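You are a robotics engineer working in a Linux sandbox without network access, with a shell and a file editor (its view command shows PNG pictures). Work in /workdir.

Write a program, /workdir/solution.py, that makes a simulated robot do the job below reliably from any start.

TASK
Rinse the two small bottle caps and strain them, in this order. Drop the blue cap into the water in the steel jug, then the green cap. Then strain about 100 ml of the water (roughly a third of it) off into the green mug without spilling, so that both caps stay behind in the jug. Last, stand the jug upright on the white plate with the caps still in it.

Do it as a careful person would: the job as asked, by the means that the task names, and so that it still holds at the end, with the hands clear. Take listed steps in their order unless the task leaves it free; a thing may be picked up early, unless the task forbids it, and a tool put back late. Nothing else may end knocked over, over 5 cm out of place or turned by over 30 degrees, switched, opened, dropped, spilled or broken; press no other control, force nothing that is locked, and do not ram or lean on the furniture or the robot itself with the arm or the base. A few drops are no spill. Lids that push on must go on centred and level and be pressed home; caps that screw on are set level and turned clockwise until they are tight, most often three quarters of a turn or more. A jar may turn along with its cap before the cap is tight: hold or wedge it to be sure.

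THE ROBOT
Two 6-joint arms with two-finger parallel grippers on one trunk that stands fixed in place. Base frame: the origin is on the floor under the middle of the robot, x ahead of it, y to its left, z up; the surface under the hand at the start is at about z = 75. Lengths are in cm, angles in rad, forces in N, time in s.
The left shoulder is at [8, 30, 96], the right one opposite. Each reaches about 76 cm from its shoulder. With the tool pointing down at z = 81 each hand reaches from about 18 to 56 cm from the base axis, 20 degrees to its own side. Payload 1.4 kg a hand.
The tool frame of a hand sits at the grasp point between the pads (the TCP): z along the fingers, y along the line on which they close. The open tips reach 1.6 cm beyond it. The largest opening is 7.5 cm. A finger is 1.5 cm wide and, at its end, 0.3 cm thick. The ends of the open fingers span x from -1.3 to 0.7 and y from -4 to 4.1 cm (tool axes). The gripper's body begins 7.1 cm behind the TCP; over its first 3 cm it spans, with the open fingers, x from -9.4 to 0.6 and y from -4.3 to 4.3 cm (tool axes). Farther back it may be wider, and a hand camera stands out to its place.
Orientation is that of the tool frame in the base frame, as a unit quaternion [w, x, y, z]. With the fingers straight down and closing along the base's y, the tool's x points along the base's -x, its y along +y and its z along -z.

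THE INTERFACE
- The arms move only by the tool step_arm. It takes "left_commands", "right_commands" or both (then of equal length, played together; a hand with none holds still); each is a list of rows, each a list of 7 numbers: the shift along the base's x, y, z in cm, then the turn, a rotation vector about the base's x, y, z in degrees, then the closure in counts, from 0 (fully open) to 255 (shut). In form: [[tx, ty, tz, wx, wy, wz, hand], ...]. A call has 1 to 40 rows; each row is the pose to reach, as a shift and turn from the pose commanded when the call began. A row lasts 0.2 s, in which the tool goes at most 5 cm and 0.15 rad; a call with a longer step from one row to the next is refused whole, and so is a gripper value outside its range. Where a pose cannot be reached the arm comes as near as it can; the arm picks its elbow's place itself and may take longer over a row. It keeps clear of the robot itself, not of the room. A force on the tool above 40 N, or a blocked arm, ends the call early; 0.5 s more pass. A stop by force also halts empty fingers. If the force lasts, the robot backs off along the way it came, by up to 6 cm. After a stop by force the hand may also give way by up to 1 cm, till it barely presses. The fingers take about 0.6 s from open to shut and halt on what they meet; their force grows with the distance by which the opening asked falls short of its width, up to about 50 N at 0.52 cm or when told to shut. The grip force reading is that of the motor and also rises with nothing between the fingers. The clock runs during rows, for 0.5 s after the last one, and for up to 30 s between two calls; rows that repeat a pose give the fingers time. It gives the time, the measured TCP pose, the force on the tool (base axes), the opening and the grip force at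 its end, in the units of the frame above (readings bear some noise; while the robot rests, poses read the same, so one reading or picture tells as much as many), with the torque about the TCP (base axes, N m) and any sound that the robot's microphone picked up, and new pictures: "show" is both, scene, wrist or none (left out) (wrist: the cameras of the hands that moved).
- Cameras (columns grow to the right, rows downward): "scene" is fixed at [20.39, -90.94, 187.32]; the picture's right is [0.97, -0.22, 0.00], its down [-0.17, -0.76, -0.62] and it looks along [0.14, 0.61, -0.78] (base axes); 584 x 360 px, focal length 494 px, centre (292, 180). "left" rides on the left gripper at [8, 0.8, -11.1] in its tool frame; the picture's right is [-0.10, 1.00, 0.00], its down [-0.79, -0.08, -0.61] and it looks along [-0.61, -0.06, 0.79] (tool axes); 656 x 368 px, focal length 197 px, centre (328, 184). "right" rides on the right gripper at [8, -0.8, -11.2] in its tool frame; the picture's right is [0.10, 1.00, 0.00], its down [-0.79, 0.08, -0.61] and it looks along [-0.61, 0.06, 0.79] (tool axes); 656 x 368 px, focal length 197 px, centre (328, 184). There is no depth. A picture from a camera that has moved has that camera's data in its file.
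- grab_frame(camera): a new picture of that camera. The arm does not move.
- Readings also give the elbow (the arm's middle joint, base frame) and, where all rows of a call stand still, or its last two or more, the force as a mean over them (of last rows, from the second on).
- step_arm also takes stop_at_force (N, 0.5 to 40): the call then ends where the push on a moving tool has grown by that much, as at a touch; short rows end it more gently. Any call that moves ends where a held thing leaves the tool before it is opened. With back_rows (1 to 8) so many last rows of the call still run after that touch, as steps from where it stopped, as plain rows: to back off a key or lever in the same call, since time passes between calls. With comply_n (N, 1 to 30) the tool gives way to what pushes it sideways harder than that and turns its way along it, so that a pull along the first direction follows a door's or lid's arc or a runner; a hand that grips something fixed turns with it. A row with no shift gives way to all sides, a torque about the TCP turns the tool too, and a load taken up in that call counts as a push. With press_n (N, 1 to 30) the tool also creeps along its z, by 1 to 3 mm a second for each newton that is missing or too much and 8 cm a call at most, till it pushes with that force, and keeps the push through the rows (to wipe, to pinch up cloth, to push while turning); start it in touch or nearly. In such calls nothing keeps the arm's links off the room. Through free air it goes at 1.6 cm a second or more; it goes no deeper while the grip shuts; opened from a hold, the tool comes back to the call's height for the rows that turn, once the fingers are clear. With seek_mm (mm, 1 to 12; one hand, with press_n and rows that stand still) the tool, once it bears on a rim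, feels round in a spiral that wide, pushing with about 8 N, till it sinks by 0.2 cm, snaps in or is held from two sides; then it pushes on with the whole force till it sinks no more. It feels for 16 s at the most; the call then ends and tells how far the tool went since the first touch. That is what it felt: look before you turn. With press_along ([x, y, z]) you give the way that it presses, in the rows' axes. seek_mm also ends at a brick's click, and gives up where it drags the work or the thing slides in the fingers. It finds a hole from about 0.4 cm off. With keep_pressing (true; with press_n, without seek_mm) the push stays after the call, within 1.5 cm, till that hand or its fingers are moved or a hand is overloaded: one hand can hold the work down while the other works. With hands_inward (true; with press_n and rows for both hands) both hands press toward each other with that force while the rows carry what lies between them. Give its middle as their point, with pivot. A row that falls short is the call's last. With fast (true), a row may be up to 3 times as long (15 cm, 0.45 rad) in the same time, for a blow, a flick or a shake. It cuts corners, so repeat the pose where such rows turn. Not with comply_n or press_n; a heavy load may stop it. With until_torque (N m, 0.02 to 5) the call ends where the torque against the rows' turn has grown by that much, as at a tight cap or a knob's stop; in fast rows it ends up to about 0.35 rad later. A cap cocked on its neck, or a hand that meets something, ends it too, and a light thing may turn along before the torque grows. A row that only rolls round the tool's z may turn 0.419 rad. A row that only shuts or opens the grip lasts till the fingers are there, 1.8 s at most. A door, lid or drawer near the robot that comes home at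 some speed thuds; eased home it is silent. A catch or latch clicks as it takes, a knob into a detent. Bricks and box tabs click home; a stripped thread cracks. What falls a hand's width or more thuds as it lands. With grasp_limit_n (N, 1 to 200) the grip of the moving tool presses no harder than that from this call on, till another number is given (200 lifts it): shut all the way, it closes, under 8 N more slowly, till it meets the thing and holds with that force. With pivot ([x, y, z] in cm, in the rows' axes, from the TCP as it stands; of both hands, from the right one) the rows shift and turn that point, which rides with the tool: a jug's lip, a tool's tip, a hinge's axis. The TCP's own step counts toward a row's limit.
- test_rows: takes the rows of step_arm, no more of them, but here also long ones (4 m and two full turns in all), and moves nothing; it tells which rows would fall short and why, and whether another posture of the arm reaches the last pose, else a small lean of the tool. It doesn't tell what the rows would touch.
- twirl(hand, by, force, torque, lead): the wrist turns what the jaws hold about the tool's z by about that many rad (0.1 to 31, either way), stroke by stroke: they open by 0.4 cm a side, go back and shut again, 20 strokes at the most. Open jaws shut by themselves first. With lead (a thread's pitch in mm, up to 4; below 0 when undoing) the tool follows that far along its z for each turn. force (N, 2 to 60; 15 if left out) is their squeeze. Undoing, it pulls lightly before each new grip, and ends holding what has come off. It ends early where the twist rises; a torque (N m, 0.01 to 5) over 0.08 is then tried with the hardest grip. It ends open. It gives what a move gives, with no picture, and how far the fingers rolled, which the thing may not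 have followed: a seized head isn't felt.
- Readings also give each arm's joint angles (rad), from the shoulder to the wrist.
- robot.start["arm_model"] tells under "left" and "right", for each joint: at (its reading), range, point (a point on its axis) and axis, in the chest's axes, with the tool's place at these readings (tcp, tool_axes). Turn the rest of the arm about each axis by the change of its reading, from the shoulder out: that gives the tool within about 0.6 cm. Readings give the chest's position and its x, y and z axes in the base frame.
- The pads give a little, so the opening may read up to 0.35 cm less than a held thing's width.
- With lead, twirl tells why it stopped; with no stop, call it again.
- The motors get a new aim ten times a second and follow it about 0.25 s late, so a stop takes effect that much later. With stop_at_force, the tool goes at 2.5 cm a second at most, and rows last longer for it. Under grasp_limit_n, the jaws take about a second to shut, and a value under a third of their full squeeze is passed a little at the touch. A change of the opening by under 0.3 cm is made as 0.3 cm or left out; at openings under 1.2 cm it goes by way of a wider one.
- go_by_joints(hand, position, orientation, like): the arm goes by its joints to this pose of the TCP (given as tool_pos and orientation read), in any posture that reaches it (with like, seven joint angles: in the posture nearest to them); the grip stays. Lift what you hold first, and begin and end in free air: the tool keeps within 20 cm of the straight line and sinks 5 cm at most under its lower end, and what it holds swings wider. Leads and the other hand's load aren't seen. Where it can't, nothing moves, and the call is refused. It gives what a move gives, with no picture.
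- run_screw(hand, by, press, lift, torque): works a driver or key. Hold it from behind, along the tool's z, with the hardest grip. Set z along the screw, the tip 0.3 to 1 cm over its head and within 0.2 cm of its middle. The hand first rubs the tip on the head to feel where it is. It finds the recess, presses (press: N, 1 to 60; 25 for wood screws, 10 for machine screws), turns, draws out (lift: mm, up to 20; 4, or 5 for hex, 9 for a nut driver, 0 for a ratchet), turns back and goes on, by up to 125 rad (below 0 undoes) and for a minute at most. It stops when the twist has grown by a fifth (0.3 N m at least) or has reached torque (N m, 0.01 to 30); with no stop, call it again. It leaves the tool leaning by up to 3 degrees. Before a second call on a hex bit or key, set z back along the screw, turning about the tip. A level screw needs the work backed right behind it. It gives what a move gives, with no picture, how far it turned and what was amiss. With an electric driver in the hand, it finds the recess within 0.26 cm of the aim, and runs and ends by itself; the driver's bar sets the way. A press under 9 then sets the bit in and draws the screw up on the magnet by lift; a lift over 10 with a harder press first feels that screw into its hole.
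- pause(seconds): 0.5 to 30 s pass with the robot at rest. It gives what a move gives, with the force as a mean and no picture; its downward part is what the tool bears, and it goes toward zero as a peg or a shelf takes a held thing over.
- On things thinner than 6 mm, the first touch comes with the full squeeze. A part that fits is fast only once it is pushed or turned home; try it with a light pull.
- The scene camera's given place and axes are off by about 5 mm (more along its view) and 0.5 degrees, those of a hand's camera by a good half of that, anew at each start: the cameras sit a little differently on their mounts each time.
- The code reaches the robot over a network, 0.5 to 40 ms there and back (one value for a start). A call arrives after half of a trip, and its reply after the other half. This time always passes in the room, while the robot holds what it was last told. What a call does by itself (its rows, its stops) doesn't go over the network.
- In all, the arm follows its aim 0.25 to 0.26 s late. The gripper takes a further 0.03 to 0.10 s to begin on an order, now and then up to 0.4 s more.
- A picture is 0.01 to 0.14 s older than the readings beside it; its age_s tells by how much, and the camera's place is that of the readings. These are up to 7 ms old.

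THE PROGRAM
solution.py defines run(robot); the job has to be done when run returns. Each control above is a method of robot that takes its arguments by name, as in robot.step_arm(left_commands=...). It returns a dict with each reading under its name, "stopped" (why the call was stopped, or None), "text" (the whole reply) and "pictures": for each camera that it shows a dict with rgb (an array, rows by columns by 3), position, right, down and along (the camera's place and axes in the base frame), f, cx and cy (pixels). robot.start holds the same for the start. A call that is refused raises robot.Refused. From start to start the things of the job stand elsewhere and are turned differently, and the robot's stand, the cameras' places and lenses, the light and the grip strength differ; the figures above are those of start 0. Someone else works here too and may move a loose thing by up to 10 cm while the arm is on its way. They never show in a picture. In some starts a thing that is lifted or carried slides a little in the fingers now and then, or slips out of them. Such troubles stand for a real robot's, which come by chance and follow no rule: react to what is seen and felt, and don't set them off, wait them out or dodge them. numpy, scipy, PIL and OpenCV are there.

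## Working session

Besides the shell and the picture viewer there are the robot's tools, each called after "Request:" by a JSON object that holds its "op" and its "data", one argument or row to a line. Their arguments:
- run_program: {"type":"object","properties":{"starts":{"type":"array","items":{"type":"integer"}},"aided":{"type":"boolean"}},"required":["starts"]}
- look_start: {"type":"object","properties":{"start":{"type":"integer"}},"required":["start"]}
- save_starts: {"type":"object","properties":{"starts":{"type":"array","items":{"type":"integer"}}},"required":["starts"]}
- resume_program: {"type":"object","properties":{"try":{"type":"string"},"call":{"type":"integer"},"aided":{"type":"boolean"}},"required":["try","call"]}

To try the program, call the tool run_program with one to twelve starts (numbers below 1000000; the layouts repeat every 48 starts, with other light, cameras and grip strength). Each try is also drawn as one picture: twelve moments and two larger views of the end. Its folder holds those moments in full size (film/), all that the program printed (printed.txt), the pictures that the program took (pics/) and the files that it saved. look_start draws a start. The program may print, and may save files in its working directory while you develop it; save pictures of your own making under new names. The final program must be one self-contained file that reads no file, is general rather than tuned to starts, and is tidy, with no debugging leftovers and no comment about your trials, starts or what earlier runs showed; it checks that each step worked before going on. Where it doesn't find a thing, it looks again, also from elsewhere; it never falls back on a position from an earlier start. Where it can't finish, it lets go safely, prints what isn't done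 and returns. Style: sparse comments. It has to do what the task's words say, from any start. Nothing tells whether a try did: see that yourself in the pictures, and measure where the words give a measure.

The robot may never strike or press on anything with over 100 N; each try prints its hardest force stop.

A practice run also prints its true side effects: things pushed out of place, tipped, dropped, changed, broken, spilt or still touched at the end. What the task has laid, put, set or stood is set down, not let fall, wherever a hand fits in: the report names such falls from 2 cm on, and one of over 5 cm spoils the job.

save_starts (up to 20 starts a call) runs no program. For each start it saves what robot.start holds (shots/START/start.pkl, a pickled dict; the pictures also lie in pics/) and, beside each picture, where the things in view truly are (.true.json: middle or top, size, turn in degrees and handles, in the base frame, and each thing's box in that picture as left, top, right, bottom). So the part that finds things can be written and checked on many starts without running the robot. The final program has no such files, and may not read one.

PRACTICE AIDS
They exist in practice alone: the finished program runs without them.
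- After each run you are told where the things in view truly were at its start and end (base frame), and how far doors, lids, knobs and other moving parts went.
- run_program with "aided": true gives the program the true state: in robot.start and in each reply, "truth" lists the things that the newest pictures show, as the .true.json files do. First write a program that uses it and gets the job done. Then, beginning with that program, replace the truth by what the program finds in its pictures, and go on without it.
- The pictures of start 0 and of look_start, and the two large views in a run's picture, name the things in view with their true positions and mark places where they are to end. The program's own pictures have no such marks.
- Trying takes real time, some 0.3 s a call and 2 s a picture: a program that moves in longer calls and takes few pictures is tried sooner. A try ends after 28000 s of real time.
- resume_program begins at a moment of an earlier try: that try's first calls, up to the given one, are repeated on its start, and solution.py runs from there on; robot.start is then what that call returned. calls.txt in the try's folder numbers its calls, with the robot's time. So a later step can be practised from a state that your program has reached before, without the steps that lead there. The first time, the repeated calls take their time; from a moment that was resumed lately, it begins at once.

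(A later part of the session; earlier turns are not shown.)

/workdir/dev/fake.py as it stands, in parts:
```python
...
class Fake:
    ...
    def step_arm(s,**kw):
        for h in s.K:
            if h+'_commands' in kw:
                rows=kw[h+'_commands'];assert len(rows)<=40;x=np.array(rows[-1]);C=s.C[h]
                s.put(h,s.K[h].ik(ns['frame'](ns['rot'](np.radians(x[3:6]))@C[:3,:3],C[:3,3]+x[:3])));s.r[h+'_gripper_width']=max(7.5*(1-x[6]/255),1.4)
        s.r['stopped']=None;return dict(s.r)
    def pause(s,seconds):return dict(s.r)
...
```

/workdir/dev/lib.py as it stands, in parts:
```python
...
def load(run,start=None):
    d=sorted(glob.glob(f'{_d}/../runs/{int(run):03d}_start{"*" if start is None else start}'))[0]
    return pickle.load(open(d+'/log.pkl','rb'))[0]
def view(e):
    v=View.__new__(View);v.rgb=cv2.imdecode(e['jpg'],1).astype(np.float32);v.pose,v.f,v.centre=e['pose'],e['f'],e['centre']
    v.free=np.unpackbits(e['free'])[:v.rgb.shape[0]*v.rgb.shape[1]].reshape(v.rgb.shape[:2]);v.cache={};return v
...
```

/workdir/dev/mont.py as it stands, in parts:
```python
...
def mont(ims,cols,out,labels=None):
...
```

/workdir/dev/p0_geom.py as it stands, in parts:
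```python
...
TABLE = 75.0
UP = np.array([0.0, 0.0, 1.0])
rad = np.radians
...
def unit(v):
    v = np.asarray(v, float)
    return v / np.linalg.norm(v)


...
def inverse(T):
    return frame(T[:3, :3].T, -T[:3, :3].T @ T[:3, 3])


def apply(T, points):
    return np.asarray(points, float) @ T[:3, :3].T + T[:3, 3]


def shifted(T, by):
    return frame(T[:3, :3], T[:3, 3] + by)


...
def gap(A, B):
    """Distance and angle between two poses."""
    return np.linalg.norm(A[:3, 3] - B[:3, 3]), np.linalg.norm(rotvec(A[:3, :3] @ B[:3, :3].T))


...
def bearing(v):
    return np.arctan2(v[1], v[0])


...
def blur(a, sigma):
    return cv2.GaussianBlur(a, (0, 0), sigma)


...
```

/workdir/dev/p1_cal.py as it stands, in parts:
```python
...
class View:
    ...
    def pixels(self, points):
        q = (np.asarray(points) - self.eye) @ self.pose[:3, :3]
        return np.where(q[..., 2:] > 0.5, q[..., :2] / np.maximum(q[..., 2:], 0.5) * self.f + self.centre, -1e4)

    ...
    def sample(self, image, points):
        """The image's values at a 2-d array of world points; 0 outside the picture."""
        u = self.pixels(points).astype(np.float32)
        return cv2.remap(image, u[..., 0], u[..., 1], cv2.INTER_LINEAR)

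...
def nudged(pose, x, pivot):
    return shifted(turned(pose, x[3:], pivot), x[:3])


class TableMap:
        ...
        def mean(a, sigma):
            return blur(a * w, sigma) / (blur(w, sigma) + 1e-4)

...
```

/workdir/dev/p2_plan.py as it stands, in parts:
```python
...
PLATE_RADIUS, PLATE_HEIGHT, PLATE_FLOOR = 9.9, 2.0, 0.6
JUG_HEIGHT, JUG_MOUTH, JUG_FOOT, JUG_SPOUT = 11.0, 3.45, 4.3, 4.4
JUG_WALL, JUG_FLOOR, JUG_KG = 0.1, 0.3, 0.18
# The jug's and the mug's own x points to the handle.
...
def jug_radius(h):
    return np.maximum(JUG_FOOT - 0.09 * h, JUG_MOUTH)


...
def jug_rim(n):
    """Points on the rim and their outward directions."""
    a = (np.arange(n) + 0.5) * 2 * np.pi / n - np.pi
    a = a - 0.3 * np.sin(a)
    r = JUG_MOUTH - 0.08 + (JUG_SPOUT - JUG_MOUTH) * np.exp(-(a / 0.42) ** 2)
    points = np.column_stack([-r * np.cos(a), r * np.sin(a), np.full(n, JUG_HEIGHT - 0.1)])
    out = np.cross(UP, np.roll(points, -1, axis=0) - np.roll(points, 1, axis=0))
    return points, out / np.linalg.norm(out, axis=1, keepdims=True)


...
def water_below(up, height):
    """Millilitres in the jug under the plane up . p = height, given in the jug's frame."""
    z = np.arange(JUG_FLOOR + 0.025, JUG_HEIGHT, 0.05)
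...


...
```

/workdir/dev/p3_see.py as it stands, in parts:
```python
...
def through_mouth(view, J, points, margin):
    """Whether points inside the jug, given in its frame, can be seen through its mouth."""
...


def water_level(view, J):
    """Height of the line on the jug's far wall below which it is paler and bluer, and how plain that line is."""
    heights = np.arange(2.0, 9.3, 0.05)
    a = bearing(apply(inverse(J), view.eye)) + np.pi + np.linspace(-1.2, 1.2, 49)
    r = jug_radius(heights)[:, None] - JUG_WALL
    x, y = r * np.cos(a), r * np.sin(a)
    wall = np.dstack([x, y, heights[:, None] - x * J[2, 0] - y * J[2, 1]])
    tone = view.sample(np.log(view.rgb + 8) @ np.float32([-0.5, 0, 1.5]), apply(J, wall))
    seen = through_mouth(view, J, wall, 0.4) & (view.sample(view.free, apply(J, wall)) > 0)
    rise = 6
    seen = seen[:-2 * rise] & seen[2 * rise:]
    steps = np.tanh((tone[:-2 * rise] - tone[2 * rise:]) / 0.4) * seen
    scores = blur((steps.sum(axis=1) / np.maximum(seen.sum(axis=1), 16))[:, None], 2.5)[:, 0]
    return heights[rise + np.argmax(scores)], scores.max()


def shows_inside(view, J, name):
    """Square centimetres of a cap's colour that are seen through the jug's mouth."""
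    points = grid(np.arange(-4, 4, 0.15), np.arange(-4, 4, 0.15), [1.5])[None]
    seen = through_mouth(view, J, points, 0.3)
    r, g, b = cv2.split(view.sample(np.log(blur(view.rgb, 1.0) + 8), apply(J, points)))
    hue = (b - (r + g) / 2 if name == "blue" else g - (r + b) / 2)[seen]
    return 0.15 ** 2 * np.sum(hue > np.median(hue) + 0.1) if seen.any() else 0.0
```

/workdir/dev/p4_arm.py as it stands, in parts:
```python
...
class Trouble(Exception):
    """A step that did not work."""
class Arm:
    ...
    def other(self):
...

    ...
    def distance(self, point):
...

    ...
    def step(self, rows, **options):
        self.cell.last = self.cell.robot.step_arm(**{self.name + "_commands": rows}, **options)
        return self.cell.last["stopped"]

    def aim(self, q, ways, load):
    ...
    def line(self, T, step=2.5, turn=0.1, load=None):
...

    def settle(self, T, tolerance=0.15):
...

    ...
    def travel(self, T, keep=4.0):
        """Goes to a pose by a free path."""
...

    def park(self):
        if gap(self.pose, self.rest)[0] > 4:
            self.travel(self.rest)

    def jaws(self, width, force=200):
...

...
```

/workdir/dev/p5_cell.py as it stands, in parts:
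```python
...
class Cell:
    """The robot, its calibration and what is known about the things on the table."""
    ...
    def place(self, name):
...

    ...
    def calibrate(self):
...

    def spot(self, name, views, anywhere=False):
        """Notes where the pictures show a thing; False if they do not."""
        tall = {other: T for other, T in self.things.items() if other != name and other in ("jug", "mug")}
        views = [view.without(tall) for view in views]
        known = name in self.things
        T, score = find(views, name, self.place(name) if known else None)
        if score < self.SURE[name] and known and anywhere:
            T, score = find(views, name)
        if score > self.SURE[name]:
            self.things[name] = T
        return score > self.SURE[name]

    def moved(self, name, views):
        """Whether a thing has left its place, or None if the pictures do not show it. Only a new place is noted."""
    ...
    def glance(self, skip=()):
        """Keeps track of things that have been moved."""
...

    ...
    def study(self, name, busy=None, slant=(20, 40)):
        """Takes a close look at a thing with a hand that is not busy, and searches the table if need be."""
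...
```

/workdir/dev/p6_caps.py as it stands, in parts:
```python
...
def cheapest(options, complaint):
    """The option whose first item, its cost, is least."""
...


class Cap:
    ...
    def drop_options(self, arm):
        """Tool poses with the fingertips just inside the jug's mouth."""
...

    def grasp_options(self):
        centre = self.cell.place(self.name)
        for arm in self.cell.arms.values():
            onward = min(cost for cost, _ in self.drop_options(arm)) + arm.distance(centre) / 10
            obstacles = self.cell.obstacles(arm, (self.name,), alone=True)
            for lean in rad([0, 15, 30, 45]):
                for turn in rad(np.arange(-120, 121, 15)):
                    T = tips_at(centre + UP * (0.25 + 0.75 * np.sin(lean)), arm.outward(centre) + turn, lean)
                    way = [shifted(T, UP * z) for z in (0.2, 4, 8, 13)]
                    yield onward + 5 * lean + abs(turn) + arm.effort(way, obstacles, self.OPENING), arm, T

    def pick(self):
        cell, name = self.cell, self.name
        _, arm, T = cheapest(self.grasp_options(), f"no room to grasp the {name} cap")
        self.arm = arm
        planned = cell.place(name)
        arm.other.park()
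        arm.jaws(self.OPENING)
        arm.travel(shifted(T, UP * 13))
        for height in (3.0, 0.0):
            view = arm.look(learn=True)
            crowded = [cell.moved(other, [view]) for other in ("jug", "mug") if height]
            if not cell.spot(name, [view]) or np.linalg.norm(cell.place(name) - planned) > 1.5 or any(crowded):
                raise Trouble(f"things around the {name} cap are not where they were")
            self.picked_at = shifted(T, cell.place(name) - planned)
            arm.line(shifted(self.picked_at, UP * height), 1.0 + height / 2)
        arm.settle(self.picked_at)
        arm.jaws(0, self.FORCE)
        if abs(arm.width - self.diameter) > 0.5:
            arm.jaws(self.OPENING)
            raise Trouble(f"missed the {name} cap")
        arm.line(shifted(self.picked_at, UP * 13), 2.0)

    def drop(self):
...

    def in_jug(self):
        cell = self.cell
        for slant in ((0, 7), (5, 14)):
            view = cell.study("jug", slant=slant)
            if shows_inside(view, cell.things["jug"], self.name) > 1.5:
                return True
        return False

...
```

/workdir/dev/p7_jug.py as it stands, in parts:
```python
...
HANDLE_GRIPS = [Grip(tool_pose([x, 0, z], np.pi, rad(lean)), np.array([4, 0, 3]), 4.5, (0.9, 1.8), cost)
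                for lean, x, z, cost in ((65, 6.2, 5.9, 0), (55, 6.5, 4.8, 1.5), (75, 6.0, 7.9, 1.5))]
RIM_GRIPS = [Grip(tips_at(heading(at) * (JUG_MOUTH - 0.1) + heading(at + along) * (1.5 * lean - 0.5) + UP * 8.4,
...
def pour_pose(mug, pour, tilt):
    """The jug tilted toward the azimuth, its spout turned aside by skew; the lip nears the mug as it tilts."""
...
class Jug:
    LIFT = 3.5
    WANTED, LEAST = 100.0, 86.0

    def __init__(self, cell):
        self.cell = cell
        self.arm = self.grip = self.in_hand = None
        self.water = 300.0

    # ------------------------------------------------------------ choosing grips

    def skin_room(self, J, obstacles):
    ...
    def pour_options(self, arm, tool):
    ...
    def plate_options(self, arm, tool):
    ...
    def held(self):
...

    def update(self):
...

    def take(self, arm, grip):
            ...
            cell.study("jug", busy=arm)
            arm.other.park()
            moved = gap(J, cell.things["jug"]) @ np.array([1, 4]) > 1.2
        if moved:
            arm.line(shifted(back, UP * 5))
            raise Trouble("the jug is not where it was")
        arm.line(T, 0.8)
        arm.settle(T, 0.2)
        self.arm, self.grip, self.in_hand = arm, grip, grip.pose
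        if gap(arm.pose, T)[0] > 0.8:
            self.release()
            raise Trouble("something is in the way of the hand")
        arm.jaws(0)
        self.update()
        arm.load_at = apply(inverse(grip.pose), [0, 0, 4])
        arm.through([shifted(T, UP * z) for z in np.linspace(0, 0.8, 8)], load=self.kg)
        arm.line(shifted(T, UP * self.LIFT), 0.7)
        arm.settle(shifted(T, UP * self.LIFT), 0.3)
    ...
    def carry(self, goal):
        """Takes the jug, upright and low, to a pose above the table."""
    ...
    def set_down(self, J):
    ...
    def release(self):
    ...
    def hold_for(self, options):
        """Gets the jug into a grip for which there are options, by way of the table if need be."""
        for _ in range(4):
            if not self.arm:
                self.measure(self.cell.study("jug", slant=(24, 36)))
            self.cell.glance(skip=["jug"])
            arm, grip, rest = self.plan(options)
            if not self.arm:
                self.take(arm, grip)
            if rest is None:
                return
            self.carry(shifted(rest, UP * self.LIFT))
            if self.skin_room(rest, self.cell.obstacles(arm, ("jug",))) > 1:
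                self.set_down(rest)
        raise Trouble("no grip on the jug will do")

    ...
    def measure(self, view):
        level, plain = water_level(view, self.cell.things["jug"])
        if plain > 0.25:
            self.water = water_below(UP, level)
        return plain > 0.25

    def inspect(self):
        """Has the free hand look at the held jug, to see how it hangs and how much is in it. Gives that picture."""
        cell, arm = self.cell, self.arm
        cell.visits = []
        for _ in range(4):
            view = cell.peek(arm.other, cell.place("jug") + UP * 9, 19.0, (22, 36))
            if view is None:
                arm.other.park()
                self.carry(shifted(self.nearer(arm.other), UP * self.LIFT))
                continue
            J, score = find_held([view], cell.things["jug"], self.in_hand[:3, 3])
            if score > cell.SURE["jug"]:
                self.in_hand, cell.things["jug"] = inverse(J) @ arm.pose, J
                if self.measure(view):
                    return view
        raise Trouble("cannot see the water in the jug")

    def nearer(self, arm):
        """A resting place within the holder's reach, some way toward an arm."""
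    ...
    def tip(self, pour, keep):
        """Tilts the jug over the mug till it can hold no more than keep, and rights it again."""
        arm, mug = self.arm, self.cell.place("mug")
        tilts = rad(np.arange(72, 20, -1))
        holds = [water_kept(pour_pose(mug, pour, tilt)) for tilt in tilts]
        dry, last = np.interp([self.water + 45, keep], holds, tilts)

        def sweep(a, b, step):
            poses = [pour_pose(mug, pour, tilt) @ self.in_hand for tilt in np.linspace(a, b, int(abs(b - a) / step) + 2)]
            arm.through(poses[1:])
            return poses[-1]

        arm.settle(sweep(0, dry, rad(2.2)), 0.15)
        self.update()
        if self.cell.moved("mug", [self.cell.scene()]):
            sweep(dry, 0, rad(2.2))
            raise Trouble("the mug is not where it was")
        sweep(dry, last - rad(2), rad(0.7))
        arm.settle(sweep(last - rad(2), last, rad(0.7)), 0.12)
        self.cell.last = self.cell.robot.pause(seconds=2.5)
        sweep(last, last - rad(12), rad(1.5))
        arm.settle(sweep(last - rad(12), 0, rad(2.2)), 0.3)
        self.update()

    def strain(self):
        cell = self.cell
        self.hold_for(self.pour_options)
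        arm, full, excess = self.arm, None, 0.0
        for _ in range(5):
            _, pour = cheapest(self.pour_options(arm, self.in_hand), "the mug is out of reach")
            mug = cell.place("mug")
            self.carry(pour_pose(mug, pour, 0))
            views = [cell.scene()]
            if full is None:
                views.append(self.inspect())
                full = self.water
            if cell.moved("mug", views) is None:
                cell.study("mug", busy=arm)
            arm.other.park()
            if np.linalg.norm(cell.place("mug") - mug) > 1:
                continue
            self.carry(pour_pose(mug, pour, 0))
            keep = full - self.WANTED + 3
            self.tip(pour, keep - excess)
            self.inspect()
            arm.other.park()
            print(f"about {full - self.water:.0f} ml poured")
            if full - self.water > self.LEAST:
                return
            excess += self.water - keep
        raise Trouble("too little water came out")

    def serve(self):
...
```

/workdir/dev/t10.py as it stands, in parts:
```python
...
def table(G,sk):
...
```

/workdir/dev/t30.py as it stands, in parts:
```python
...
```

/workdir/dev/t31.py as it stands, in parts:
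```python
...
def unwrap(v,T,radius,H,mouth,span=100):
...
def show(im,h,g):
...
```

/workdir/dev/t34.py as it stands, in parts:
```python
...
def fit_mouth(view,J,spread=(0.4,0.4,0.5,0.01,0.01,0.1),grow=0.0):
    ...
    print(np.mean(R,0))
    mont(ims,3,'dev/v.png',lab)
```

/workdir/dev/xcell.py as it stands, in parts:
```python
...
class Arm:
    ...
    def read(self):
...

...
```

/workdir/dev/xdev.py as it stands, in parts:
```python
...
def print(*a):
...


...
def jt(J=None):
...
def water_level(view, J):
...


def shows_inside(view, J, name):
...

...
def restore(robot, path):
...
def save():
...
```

```bash
cd /workdir; cat > dev/t36.py <<'E'
import sys;sys.path.insert(0,'dev')
from t34 import *
import t31,t30
L=load(11);items=[]
for i,e in enumerate(L):
    for n in e['notes']:
        if n[0]=='level': items.append((i,view(e),n[1]))
for i in (2,3): items.append((100+i,t30.view(t30.L[i]),t30.L[i]['things']['jug']))
ims=[];lab=[]
for i,v,J in items:
    P,x,r=fit_mouth(v,J,(0.4,0.4,0.5,0.001,0.001,0.1))
    im,h=t31.unwrap(v,P,lambda h:jug_radius(h)-0.1,12,9)
    o=t31.show(im,h,2) if 0 else np.clip(im*2,0,255).astype(np.uint8).copy()
    for k in range(13):
        y=int(round((12-k)/0.025));cv2.line(o,(0,y),(12,y),(255,255,0),1);cv2.line(o,(147,y),(153,y),(255,255,0),1);cv2.putText(o,str(k),(14,y+4),0,0.4,(255,255,0))
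    ims.append(o);lab.append(str(i))
mont(ims,4,'dev/v.png',lab)
E
python3 dev/t36.py
```

```text
(no output)
```

View /workdir/dev/v.png

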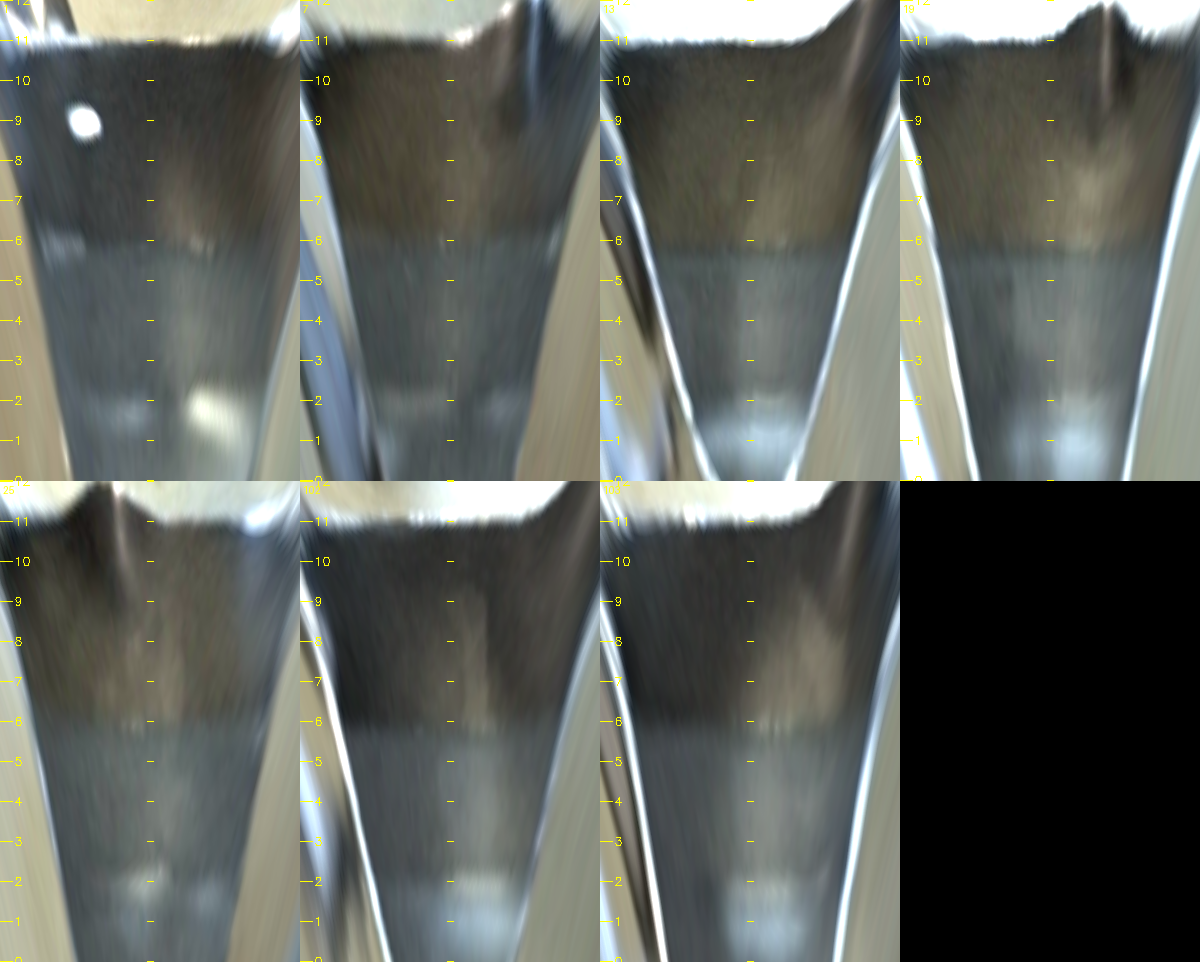

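```bash
cd /workdir; cat > dev/t37.py <<'E'
import sys;sys.path.insert(0,'dev')
from t34 import *
import t30
from scipy.special import ndtr
L=load(11);items=[]
for i,e in enumerate(L):
    for n in e['notes']:
        if n[0]=='level': items.append((i,view(e),n[1]))
for i in (1,2,3): items.append((100+i,t30.view(t30.L[i]),t30.L[i]['things']['jug']))
def band(v,J,h0,B=0.2,psf=0.9):
    eye=apply(inverse(J),v.eye);hs=h0+np.arange(-1.0,1.01,.05);a=bearing(eye)+np.pi+np.linspace(-1.0,1.0,41)
    r=jug_radius(hs)[:,None]-.1;W=np.dstack([r*np.cos(a),r*np.sin(a),hs[:,None]+0*a])
    ok=through_mouth(v,J,W,.4).all(0);im=v.sample(np.log(v.rgb+8),apply(J,W))
    tan=np.hypot(*eye[:2])*np.cos(a-a[20])+3.7;tan/=eye[2]-h0
    cand=h0+np.arange(-.5,.51,.05);E=np.zeros((len(cand),41))
    for j in np.flatnonzero(ok):
        s=psf*np.linalg.norm(eye-[0,0,h0])/v.f/tan[j]*1.0;b=B/tan[j]
        for k,h in enumerate(cand):
            A=np.c_[np.ones(41),hs-h0,ndtr((hs-h)/s),ndtr((hs-h+b)/s)]
            E[k,j]=np.linalg.lstsq(A,im[:,j],rcond=None)[1].sum()
    c=np.log(E[:,ok]).mean(1)
    return cand,c-c.min()
for i,v,J in items:
    P,x,r=fit_mouth(v,J,(0.4,0.4,0.5,0.001,0.001,0.1));h,s=water_level(v,P)
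    print(i,'%.2f %.2f'%(h,s),end=' ')
    for B in(.15,.2,.25):
      for psf in (.7,1.0):
        cand,c=band(v,P,h,B,psf);w=np.exp(-c/.05);print('| %.2f %.2f'%(cand[np.argmin(c)],w@cand/w.sum()),end='')
    print()
E
python3 dev/t37.py
```

```text
1 6.05 0.50 | 6.00 5.99| 6.00 6.01| 6.05 6.04| 6.05 6.05| 6.10 6.08| 6.10 6.07
7 6.15 0.53 | 6.15 6.18| 6.15 6.22| 6.15 6.20| 6.15 6.24| 6.15 6.19| 6.15 6.23
13 5.70 0.54 | 5.85 5.83| 5.85 5.83| 5.85 5.87| 5.85 5.87| 5.90 5.91| 5.90 5.90
19 5.60 0.44 | 5.80 5.82| 5.80 5.82| 5.85 5.87| 5.85 5.87| 5.90 5.91| 5.90 5.91
25 6.00 0.43 | 6.00 6.03| 6.00 6.05| 6.05 6.06| 6.00 6.09| 6.05 6.09| 6.05 6.13
101 5.45 0.20 | 5.95 5.95| 5.95 5.94| 5.95 5.95| 5.95 5.94| 5.95 5.85| 5.95 5.92
102 5.85 0.54 | 5.95 5.95| 5.80 5.89| 5.90 5.95| 5.80 5.87| 5.85 5.89| 5.80 5.84
103 5.90 0.42 | 6.00 5.98| 5.95 5.95| 6.00 6.01| 5.95 5.97| 5.95 6.00| 5.95 5.95
```

```bash
cd /workdir; python3 - <<'E'
import re
p='dev/p3_see.py';s=open(p).read()
a=s.index('def water_level');b=s.index('def shows_inside')
s=s[:a]+'''def fit_mouth(view, J):
    """The jug's pose, moved a little so that its rim matches this one picture."""
    points, out = jug_rim(90)
    grey = np.where(view.free, blur(view.rgb.mean(axis=2), 0.7), np.float32("nan"))
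    spread, x, pivot = np.array([0.4, 0.4, 0.5, 0.001, 0.001, 0.1]), np.zeros(6), apply(J, UP * JUG_HEIGHT)
    for reach in (0.4, 0.2):
        P, offsets = nudged(J, x, pivot), np.arange(-reach, reach + 0.01, 0.02)
        across = apply(P, points[:, None] + out[:, None] * offsets[:, None])
        slope = np.nan_to_num(np.gradient(blur(view.sample(grey, across), 1.0), axis=1))
        seen = view.pixels(across[np.arange(len(points)), np.argmax(slope, axis=1)])
        along = np.gradient(view.pixels(apply(P, points)), axis=0)
        normal = along[:, ::-1] * [1, -1] / np.linalg.norm(along, axis=1, keepdims=True)
        normal *= np.clip(2 * slope.max(axis=1, keepdims=True), 0, 1.6)

        def misses(x):
            return np.r_[((view.pixels(apply(nudged(J, x, pivot), points)) - seen) * normal).sum(axis=1), x / spread]

        x = least_squares(misses, x, x_scale=spread, loss="soft_l1").x
    return nudged(J, x, pivot)


def water_level(view, J):
    """Height of the line on the jug's far wall below which it is paler and bluer, and how plain that line is."""
    J = fit_mouth(view, J)
    heights, eye = np.arange(1.5, 10, 0.05), apply(inverse(J), view.eye)
    a = bearing(eye) + np.pi + np.linspace(-1, 1, 41)
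    r = jug_radius(heights)[:, None] - JUG_WALL
    x, y = r * np.cos(a), r * np.sin(a)
    wall = np.dstack([x, y, heights[:, None] - x * J[2, 0] - y * J[2, 1]])
    colours = view.sample(np.log(view.rgb + 8), apply(J, wall))
    seen = through_mouth(view, J, wall, 0.4) & (view.sample(view.free, apply(J, wall)) > 0)
    tone, half = colours @ [-0.5, 0, 1.5], 18
    usable = seen[:-2 * half] & seen[2 * half:]
    steps = np.tanh((tone[half - 6:-half - 6] - tone[half + 6:6 - half]) / 0.4) * usable
    scores = blur((steps.sum(axis=1) / np.maximum(usable.sum(axis=1), 16))[:, None], 2.5)[:, 0]
    i = np.argmax(scores)
    if not usable[i].any():
        return heights[i + half], 0.0
    # The meniscus is a band that may look like either side, so both of its edges are fitted.
    h, colours = heights[i:i + 2 * half + 1], colours[i:i + 2 * half + 1, usable[i]]
    slant = (0.85 * np.hypot(eye[0], eye[1]) + JUG_MOUTH) / (eye[2] - h[half])
    soft, band = 0.9 * np.linalg.norm(eye - UP * h[half]) / view.f / slant, 0.25 / slant
    levels, misfit = h[half - 8:half + 11], []
    for level in levels:
        basis = np.column_stack([np.ones_like(h), h, np.tanh((h - level) / soft), np.tanh((h - level + band) / soft)])
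        rest = np.tensordot(np.eye(len(h)) - basis @ np.linalg.pinv(basis), colours, 1)
        misfit.append(np.log((rest ** 2).sum(axis=(0, 2)) + 1e-6).mean())
    return np.average(levels, weights=np.exp((min(misfit) - np.array(misfit)) / 0.05)) - MENISCUS, scores[i]


'''+s[b:]
open(p,'w').write(s)
p='dev/p2_plan.py';s=open(p).read()
s=s.replace("JUG_WALL, JUG_FLOOR, JUG_KG = 0.1, 0.3, 0.18","JUG_WALL, JUG_FLOOR, JUG_KG, MENISCUS = 0.1, 0.3, 0.18, 0.15")
s=s.replace("r = JUG_MOUTH - 0.08 + (JUG_SPOUT - JUG_MOUTH) * np.exp(-(a / 0.42) ** 2)","r = JUG_MOUTH - 0.06 + (JUG_SPOUT - JUG_MOUTH - 0.04) * np.exp(-(a / 0.38) ** 2)")
open(p,'w').write(s)
E
cat > dev/t38.py <<'E'
import sys;sys.path.insert(0,'dev')
from lib import *
import t30
L=load(11);items=[]
for i,e in enumerate(L):
    for n in e['notes']:
        if n[0]=='level': items.append((i,view(e),n[1]))
for i in (0,1,2,3): items.append((100+i,t30.view(t30.L[i]),t30.L[i]['things']['jug']))
for i,v,J in items:
    t=time.time();print(i,np.array(water_level(v,J)),np.array(water_level(v,shifted(J,[.2,-.15,.1]))),time.time()-t)
E
python3 dev/t38.py
```

```text
1 [5.9  0.48] [5.89 0.48] 0.03598642349243164
7 [6.07 0.53] [6.07 0.53] 0.031272172927856445
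13 [5.76 0.53] [5.76 0.53] 0.031340599060058594
19 [5.74 0.44] [5.74 0.44] 0.031286001205444336
25 [5.94 0.43] [5.92 0.43] 0.030742168426513672
100 [8.89 0.37] [8.89 0.37] 0.03123307228088379
101 [9.39 0.3 ] [9.39 0.31] 0.02983379364013672
102 [5.75 0.53] [5.75 0.53] 0.030092477798461914
103 [5.86 0.39] [5.85 0.39] 0.03201794624328613
```

```bash
cd /workdir; python3 - <<'E'
p='dev/p3_see.py';s=open(p).read()
s=s.replace("np.arange(1.5, 10, 0.05)","np.arange(1.5, 9.4, 0.05)")
open(p,'w').write(s)

p='dev/p4_arm.py';s=open(p).read()
s=s.replace('''        self.cell.last = self.cell.robot.step_arm(**{self.name + "_commands": rows}, **options)
        return self.cell.last["stopped"]
''','''        robot = self.cell.robot
        try:
            self.cell.last = robot.step_arm(**{self.name + "_commands": rows}, **options)
        except robot.Refused as refusal:
            raise Trouble(f"a move was refused: {refusal}")
        return self.cell.last["stopped"]
''')
s=s.replace('''    def park(self):''','''    def rise(self, height):
        """Goes straight up till the tool is that far above the table."""
        T = self.pose
        if T[2, 3] < TABLE + height:
            self.line(shifted(T, UP * min(TABLE + height - T[2, 3], 13)))

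    def park(self):''')
open(p,'w').write(s)

p='dev/p6_caps.py';s=open(p).read()
a=s.index('    def in_jug(self):')
s=s[:a]+'''    def in_jug(self, let_go_inside):
        """Looks into the jug. A cap let go inside it also counts if it is hidden there and shows nowhere else."""
        cell = self.cell
        views = []
        for slant in ((0, 7), (5, 14)):
            views.append(cell.study("jug", slant=slant))
            if shows_inside(views[-1], cell.things["jug"], self.name) > 1.5:
                return True
        return let_go_inside and not any(cell.spot(self.name, [view], True) for view in views + [cell.scene()])

    def rinse(self):
        cell, name = self.cell, self.name
        scene = cell.glance(skip=[name])
        if not self.held():
            seen = cell.spot(name, [scene], anywhere=True)
            if not seen and self.picked_at is not None and self.in_jug(False):
                return cell.things.pop(name)
            if not seen or self.arm:
                cell.study(name)
            self.pick()
        self.drop()
        if not self.in_jug(True):
            raise Trouble(f"the {name} cap is not in the jug")
        cell.things.pop(name)

    def recover(self):
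        if self.arm:
            self.arm.rise(16)
            if not self.held():
                self.arm.jaws(7.5)

    def let_go(self):
        if self.held():
            self.arm.travel(shifted(self.picked_at, UP * 13))
            self.arm.line(shifted(self.picked_at, UP * 0.2), 1.5)
            self.arm.jaws(self.OPENING)
        self.recover()
'''
s=s.replace('''        centre = self.cell.place(self.name)
        for arm in self.cell.arms.values():
            onward = min(cost for cost, _ in self.drop_options(arm)) + arm.distance(centre) / 10
            obstacles = self.cell.obstacles(arm, (self.name,), alone=True)
''','''        centre = self.cell.place(self.name)
        on_plate = np.linalg.norm(centre - self.cell.place("plate"))
        skip = [self.name] + ["plate"] * int(on_plate < PLATE_RADIUS)
        if "plate" in skip:
            centre = centre + UP * np.interp(on_plate, [4.5, PLATE_RADIUS - 1.5], [PLATE_FLOOR, PLATE_HEIGHT])
        for arm in self.cell.arms.values():
            onward = min(cost for cost, _ in self.drop_options(arm)) + arm.distance(centre) / 10
            obstacles = self.cell.obstacles(arm, skip, alone=True)
''')
s=s.replace('''        if abs(arm.width - self.diameter) > 0.5:''','''        if not 0.8 < arm.width < self.diameter + 0.5:''')
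open(p,'w').write(s)

p='dev/p7_jug.py';s=open(p).read()
s=s.replace("((65, 6.2, 5.9, 0), (55, 6.5, 4.8, 1.5), (75, 6.0, 7.9, 1.5))","((65, 5.6, 5.9, 0.5), (55, 5.65, 5.8, 0), (45, 5.75, 5.9, 0.5))")
s=s.replace('''    WANTED, LEAST = 100.0, 86.0
''','''    # Millilitres: the first pour aims low, since only too little can be put right.
    FIRST, WANTED, LEAST = 88.0, 100.0, 91.0
''')
s=s.replace('''        self.water = 300.0
''','''        self.water, self.full = 300.0, None
        self.excess, self.pours = 0.0, 0
''')
s=s.replace('''        self.arm, self.grip, self.in_hand = arm, grip, grip.pose
''','''        self.arm, self.grip, self.in_hand = arm, grip, inverse(J) @ arm.pose
''')
s=s.replace('''        level, plain = water_level(view, self.cell.things["jug"])
        if plain > 0.25:
            self.water = water_below(UP, level)
        return plain > 0.25
''','''        J = self.cell.things["jug"]
        level, plain = water_level(view, J)
        sure = plain > 0.25 and unit(view.eye - apply(J, UP * 9)) @ J[:3, 2] < np.cos(rad(19))
        if sure:
            self.water = water_below(UP, level)
        return sure
''')
s=s.replace('''                self.in_hand, cell.things["jug"] = inverse(J) @ arm.pose, J
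''','''                if gap(J, cell.things["jug"]) @ np.array([1, 8]) > 0.9:
                    self.in_hand, cell.things["jug"] = inverse(J) @ arm.pose, J
''')
s=s.replace("19.0, (22, 36))","19.0, (24, 34))").replace("slant=(24, 36)","slant=(24, 34)")
a=s.index('        arm.settle(sweep(0, dry')
s=s[:a]+'''        arm.settle(sweep(0, dry, rad(2.2)), 0.15)
        try:
            self.update()
            if self.cell.moved("mug", [self.cell.scene()]):
                raise Trouble("the mug is not where it was")
            self.pours += 1
            sweep(dry, last - rad(2), rad(0.7))
            arm.settle(sweep(last - rad(2), last, rad(0.7)), 0.12)
            self.cell.last = self.cell.robot.pause(seconds=2.5)
        finally:
            tilt = np.arccos((arm.pose @ inverse(self.in_hand))[2, 2])
            sweep(tilt, max(tilt - rad(12), 0), rad(1.5))
            arm.settle(sweep(max(tilt - rad(12), 0), 0, rad(2.2)), 0.3)
        self.update()

    def strain(self):
        cell, keep = self.cell, None
        self.hold_for(self.pour_options)
        arm = self.arm
        for _ in range(6):
            _, pour = cheapest(self.pour_options(arm, self.in_hand), "the mug is out of reach")
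            mug = cell.place("mug")
            self.carry(pour_pose(mug, pour, 0))
            views = [cell.scene(), self.inspect()]
            if not self.pours:
                self.full = self.water
            elif self.full - self.water > self.LEAST:
                return print(f"about {self.full - self.water:.0f} ml are in the mug")
            if keep is not None:
                self.excess, keep = self.excess + self.water - keep, None
            if cell.moved("mug", views) is None:
                cell.study("mug", busy=arm)
            arm.other.park()
            if np.linalg.norm(cell.place("mug") - mug) < 1:
                self.carry(pour_pose(mug, pour, 0))
                keep = self.full - (self.WANTED if self.pours else self.FIRST)
                self.tip(pour, keep - self.excess)
        raise Trouble("too little water came out")

    def serve(self):
        cell = self.cell
        if self.arm or not self.on_plate():
            self.hold_for(self.plate_options)
            _, J = cheapest(self.plate_options(self.arm, self.in_hand), "the plate is out of reach")
            self.carry(shifted(J, UP * self.LIFT))
            if cell.moved("plate", [cell.scene()]):
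                raise Trouble("the plate is not where it was")
            self.set_down(J)
            if not self.on_plate():
                raise Trouble("the jug does not stand on the plate")

    def on_plate(self):
        cell = self.cell
        cell.moved("plate", [cell.study("jug", slant=(0, 12))])
        return np.linalg.norm((cell.place("jug") - cell.place("plate"))[:2]) < 3.5

    def recover(self):
        if self.arm and not self.held():
            self.release()
        for arm in self.cell.arms.values():
            if arm is not self.arm:
                arm.rise(14)
                arm.park()

    def let_go(self):
        if self.held():
            self.update()
            rest = self.nearer(self.arm)
            self.carry(shifted(rest, UP * self.LIFT))
            self.set_down(rest)
        self.recover()
'''
open(p,'w').write(s)

p='dev/p5_cell.py';s=open(p).read()
s=s.replace('''    def spot(self, name, views''','''    def survey(self):
        if self.calibration.scene is None:
            self.calibrate()
        for name in ("jug", "mug", "plate"):
            self.study(name)

    def clear(self):
        for arm in self.arms.values():
            arm.rise(14)
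            arm.park()

    def spot(self, name, views''')
open(p,'w').write(s)

open('dev/p8_run.py','w').write('''

# ---------------------------------------------------------------- the job

def persist(step, recover, tries):
    """Repeats a step till it works. Gives the last trouble if it never does."""
    for _ in range(tries):
        try:
            step()
            return None
        except Trouble as trouble:
            last = trouble
            print(f"trouble: {trouble}")
        try:
            recover()
        except Trouble as trouble:
            print(f"trouble: {trouble}")
    return last


def work(cell, first=0):
    blue, green, jug = Cap(cell, "blue"), Cap(cell, "green"), Jug(cell)
    steps = [("find the jug, the mug and the plate", cell.survey, cell.clear, cell.clear),
             ("drop the blue cap into the jug", blue.rinse, blue.recover, blue.let_go),
             ("drop the green cap into the jug", green.rinse, green.recover, green.let_go),
             ("strain 100 ml into the mug", jug.strain, jug.recover, jug.let_go),
             ("stand the jug on the plate", jug.serve, jug.recover, jug.let_go)]
    for i, (_, step, recover, let_go) in list(enumerate(steps))[first:]:
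        trouble = persist(step, recover, 7)
        if trouble:
            persist(let_go, recover, 2)
            print(f"gave up ({trouble}); not done: " + ", ".join(what for what, *_ in steps[i:]))
            return
    persist(cell.clear, lambda: None, 2)
    print("done")


def run(robot):
    work(Cell(robot))
''')
E
cat > dev/x9.py <<'E'


def run(robot):
    cell = restore(robot, "/workdir/runs/007_start6/s1.pkl")
    try:
        work(cell)
    finally:
        save()
E
cat >> dev/xdev.py <<'E'


def traced(cls, name):
    inner = getattr(cls, name)
    def f(self, *a, **kw):
        print(">>", cls.__name__, getattr(self, "name", ""), name, *[getattr(x, "name", x) for x in a if isinstance(x, (str, Arm))])
        r = inner(self, *a, **kw)
        if cls is Jug and name in ("take", "carry", "set_down", "tip"):
            print("   after", name, jt(self.cell.things["jug"]), self.arm and self.arm.width)
        return r
    setattr(cls, name, f)


for _c, _ns in ((Cap, "pick drop in_jug"), (Jug, "take carry set_down inspect tip strain serve nearer"), (Cell, "study")):
    for _n in _ns.split():
        traced(_c, _n)
E
dev/mk.sh dev/x9.py; (python3 dev/plan_test.py "range(0,18)" > /tmp/a.txt & python3 dev/plan_test.py "range(18,36)" > /tmp/b.txt; wait); cat /tmp/a.txt /tmp/b.txt
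```

```text
0 b r0 c4 g r0 c3 rR20@-101 ->[ 40. -20.] -120 rH55@0 POUR az-50 sk0 r0.0 c0.0 | rH55@0 PLATE c0.0 4s
1 b r0 c5 g r0 c3 rH55@0 POUR az50 sk0 r0.0 c0.0 | rH55@0 PLATE c0.0 2s
2 b l0 c5 g l0 c5 lR20@-69 ->[52. 16.] -120 rH65@0 POUR az-70 sk12 r0.0 c3.1 | rH65@0 ->[48.  0.] 160 lH55@0 PLATE c0.0 4s
3 b l0 c7 g r0 c8 rR35@-101 ->[56.  0.] -120 rH65@0 POUR az-70 sk12 r0.0 c3.1 | rH65@0 ->[52. -8.] 140 lH55@0 PLATE c0.0 4s
4 b r0 c6 g r0 c4 rR20@-69 ->[ 40. -12.] -100 rH65@0 POUR az-50 sk0 r0.0 c0.0 | rH65@0 PLATE c0.0 4s
5 b l0 c5 g r0 c4 rR20@-76 ->[44. -8.] 160 rH55@0 POUR az-50 sk0 r0.0 c0.0 | rH55@0 PLATE c0.0 4s
6 b l0 c5 g l0 c6 rH55@0 POUR az-70 sk12 r0.0 c3.1 | rH55@0 ->[44. -4.] 160 lH55@0 PLATE c0.0 3s
7 b l0 c6 g r0 c4 rR20@69 ->[ 48. -12.] 140 rH65@0 POUR az-20 sk0 r0.0 c0.1 | rH65@0 PLATE c0.0 4s
8 b l0 c5 g l0 c3 lR20@-101 ->[44. 24.] -120 lH55@0 POUR az-70 sk12 r0.0 c3.1 | lH55@0 PLATE c0.0 4s
9 b l0 c4 g r45 c11 lR20@-101 ->[40. 12.] -140 rH55@0 POUR az50 sk0 r0.0 c0.0 | rH55@0 PLATE c0.0 4s
10 b l0 c4 g l0 c4 lR20@-101 ->[40. 12.] -100 rH65@0 POUR az30 sk0 r0.0 c0.0 | rH65@0 ->[ 40. -24.] 140 lH55@0 PLATE c0.0 4s
11 b l0 c5 g r0 c5 lR20@-119 ->[44.  4.] -80 rH65@0 POUR az70 sk-34 r1.5 c10.4 | rH65@0 PLATE c0.0 2s
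12 b l0 c5 g l0 c6 lR20@-69 ->[48.  8.] -120 rH55@0 POUR az-70 sk12 r0.0 c3.1 | rH55@0 ->[44.  0.] 160 lH55@0 PLATE c0.0 5s
13 b l0 c6 g r0 c7 lH55@0 ->[52.  0.] 160 rH65@0 POUR az-60 sk12 r0.0 c4.0 | rH65@0 ->[48. -4.] 160 lH55@0 PLATE c0.0 4s
14 b l0 c3 g l0 c5 lR20@-119 ->[44. 12.] -100 rH65@0 POUR az-50 sk0 r0.0 c0.1 | rH65@0 ->[44. -4.] 160 lH55@0 PLATE c0.0 5s
15 b l0 c4 g l0 c5 rH65@0 POUR az30 sk0 r0.0 c0.0 | rH65@0 ->[48.  4.] -140 lH55@0 PLATE c0.0 4s
16 b l0 c6 g r0 c7 lR20@-119 ->[44.  4.] -100 rH55@0 POUR az-70 sk12 r0.0 c3.1 | rH55@0 ->[44. -8.] 140 lH55@0 PLATE c0.0 4s
17 b l0 c3 g l0 c4 lH55@0 ->[44. 12.] 100 lH65@0 POUR az-60 sk12 r0.0 c3.5 | lH65@0 PLATE c0.0 4s
18 b l0 c7 g r0 c4 rR20@-101 ->[44.  0.] -120 rH65@0 POUR az30 sk0 r0.0 c0.0 | rH65@0 PLATE c0.0 4s
19 b l0 c5 g r0 c4 lR20@-94 ->[44.  0.] -120 rH65@0 POUR az10 sk0 r0.0 c2.0 | rH65@0 ->[ 44. -24.] 140 lH55@0 PLATE c0.0 5s
20 b r45 c12 g r0 c7 rH55@0 POUR az-80 sk34 r1.5 c10.4 | rH55@0 ->[ 60. -12.] 140 lH65@0 PLATE c0.1 1s
21 b l0 c5 g r0 c4 rH55@0 POUR az-60 sk0 r0.0 c0.0 | rH55@0 ->[ 40. -16.] 140 lH55@0 PLATE c0.0 3s
22 b l0 c7 g r0 c7 rH45@0 POUR az80 sk-12 r0.0 c3.1 | rH45@0 ->[ 44. -24.] 120 lH55@0 PLATE c0.0 3s
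23 b l0 c6 g l0 c5 rH65@0 POUR az-70 sk12 r0.0 c3.1 | rH65@0 ->[48.  0.] 160 lH55@0 PLATE c0.0 2s
24 b l0 c4 g l0 c6 rH65@0 POUR az10 sk0 r0.0 c2.1 | rH65@0 ->[ 40. -20.] 140 lH55@0 PLATE c0.0 3s
25 b l0 c5 g r0 c5 rR20@69 ->[44. -8.] 140 rH55@0 POUR az-60 sk0 r0.0 c0.0 | rH55@0 PLATE c0.0 4s
26 b l0 c5 g r0 c6 lR20@-119 ->[44.  8.] -100 rH65@0 POUR az-20 sk0 r0.0 c0.9 | rH65@0 PLATE c0.1 4s
27 b l0 c4 g l0 c5 lR20@-69 ->[48.  8.] -120 rH55@0 POUR az-70 sk12 r0.0 c3.1 | rH55@0 ->[48. -4.] 140 lH55@0 PLATE c0.0 4s
28 b l0 c6 g r0 c6 rR20@69 ->[48. -8.] 140 rH55@0 POUR az-70 sk12 r0.0 c3.1 | rH55@0 ->[48. -8.] 140 lH55@0 PLATE c0.0 4s
29 b r0 c6 g r15 c4 rH65@0 POUR az-50 sk0 r0.0 c0.0 | rH65@0 PLATE c0.0 2s
30 b l30 c10 g r15 c8 lH55@0 ->[60. -4.] 160 rH65@0 POUR az-70 sk24 r0.0 c6.3 | rH65@0 ->[ 60. -12.] 140 lH65@0 PLATE c0.0 2s
31 b r0 c6 g r0 c4 lH55@0 ->[ 48. -12.] 140 rH65@0 POUR az-20 sk0 r0.0 c0.5 | rH65@0 PLATE c0.0 4s
32 b l0 c7 g r15 c6 rH65@0 POUR az-50 sk0 r0.0 c0.0 | rH65@0 PLATE c1.8 2s
33 b r15 c6 g r0 c4 rR20@-101 ->[44. -8.] -140 rH55@0 POUR az-50 sk0 r0.0 c0.0 | rH55@0 PLATE c0.2 4s
34 b l0 c6 g r0 c7 rR20@-69 ->[40. -4.] -80 rH65@0 POUR az-20 sk0 r0.0 c1.5 | rH65@0 ->[ 44. -20.] 140 lH55@0 PLATE c0.0 5s
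35 b l0 c4 g l0 c5 lH55@0 ->[48.  8.] 160 rH65@0 POUR az30 sk0 r0.0 c0.0 | rH65@0 ->[ 40. -24.] 140 lH55@0 PLATE c0.0 5s
```

Request:
{"op": "resume_program", "data": {
  "try": "007_start6",
  "call": 40,
  "aided": true
}}

```text
start 6: the program ran to its end; ended at 469 s after 150 calls; force stops 0; side effects: none; picture: runs/013_start6/film.png
truly, at the start (base frame, cm): lid middle [37.0, 19.1, 75.6], turned -90.0 degrees; steel milk jug middle [42.5, 4.1, 80.5], turned -153.0 degrees; lid middle [31.0, -1.9, 75.5], turned -90.0 degrees; mug middle [50.0, -16.6, 79.7], turned -89.0 degrees; side plate middle [58.4, 37.9, 76.0], turned -142.0 degrees
truly, at the end (base frame, cm): steel milk jug middle [56.4, 37.7, 81.1], turned -170.0 degrees; mug middle [50.0, -16.6, 79.7], turned -88.0 degrees; side plate middle [58.4, 37.9, 76.0], turned -142.0 degrees
s  575r    find [25, 26] mug 0.47 [ 49.27 -14.67] [-0.67  0.08 -0.37]
137   328s  592r >> Jug  carry
138   329s  594r    after carry true [41.4, -25.4, 84.1] yaw -131.0 tilt 0 (call 138) | believed [ 40.33 -25.14  84.1 ] yaw -131 tilt 0.1 1.24
138   329s  594r >> Jug  tip
138   329s  594r tip az 30 skew 0 rise 0.0 water 256 keep 144
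148   354s  818r    after tip true [41.3, -25.6, 84.0] yaw -130.0 tilt 1 (call 148) | believed [ 40.19 -25.29  84.  ] yaw -130 tilt 0.6 1.24
148   354s  818r >> Jug  carry
149   355s  822r    after carry true [41.4, -25.5, 84.0] yaw -131.0 tilt 0 (call 149) | believed [ 40.3  -25.17  84.  ] yaw -131 tilt 0.2 1.24
150   355s  823r >> Jug  inspect
152   364s  846r    held [29] 0.73 slid [-0.15  0.48 -0.23] 0.3 true [41.4, -25.5, 84.0] yaw -131.0 tilt 0 (call 152) | believed [ 40.76 -25.36  83.79] yaw -131 tilt 0.4
152   364s  846r    level [29] 3.95 plain 0.34 -> 184 ml
152   364s  846r about 109 ml are in the mug
152   364s  846r >> Jug  serve
153   364s  851r plan plate_options right handle lean 65 at 0 (array([ 40., -24.]), 140) 0.5s
153   364s  851r >> Jug  carry
154   372s  873r    after carry true [39.4, -23.5, 83.9] yaw 139.0 tilt 0 (call 154) | believed [ 38.56 -23.11  83.87] yaw 139 tilt 0.5 1.24
154   372s  873r >> Jug  set_down
161   384s  900r    after set_down true [39.5, -23.2, 80.5] yaw 140.0 tilt 0 (call 161) | believed [ 38.58 -22.81  80.5 ] yaw 140 tilt 0.0 None
161   384s  900r >> Cell  study jug
164   398s  922r    find [31] jug 0.73 [ 39.95 -24.16] [-0.96  0.23  0.49]
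164   398s  922r    level [31] 3.94 plain 0.64 -> 184 ml
165   398s  924r plan plate_options left handle lean 55 at 0 None 0.2s
165   398s  924r >> Jug  take left
173   420s  951r    shut left 1.2 52.9
174   423s  955r    off left [-0.05  0.14 -0.68] 0.8 deg load 0.36
176   425s  961r    after take true [39.5, -23.3, 84.1] yaw 141.0 tilt 0 (call 176) | believed [ 38.64 -22.97  84.16] yaw 140 tilt 0.4 1.2
176   425s  961r >> Jug  carry
180   442s  997r    after carry true [56.5, 37.6, 84.7] yaw -170.0 tilt 0 (call 180) | believed [55.71 37.92 84.65] yaw -171 tilt 0.1 1.2
181   442s  998r >> Jug  set_down
188   454s 1015r    after set_down true [56.4, 37.7, 81.1] yaw -170.0 tilt 0 (call 188) | believed [55.64 37.91 81.1 ] yaw -171 tilt 0.0 None
188   454s 1015r >> Cell  study jug
190   462s 1024r    find [35] jug 0.69 [57.59 38.45] [-0.63  0.43 -0.97]
190   462s 1024r    find [35] plate 0.39 [57.7  38.14] [-0.7   0.24  0.  ]
191   469s 1029r done
```

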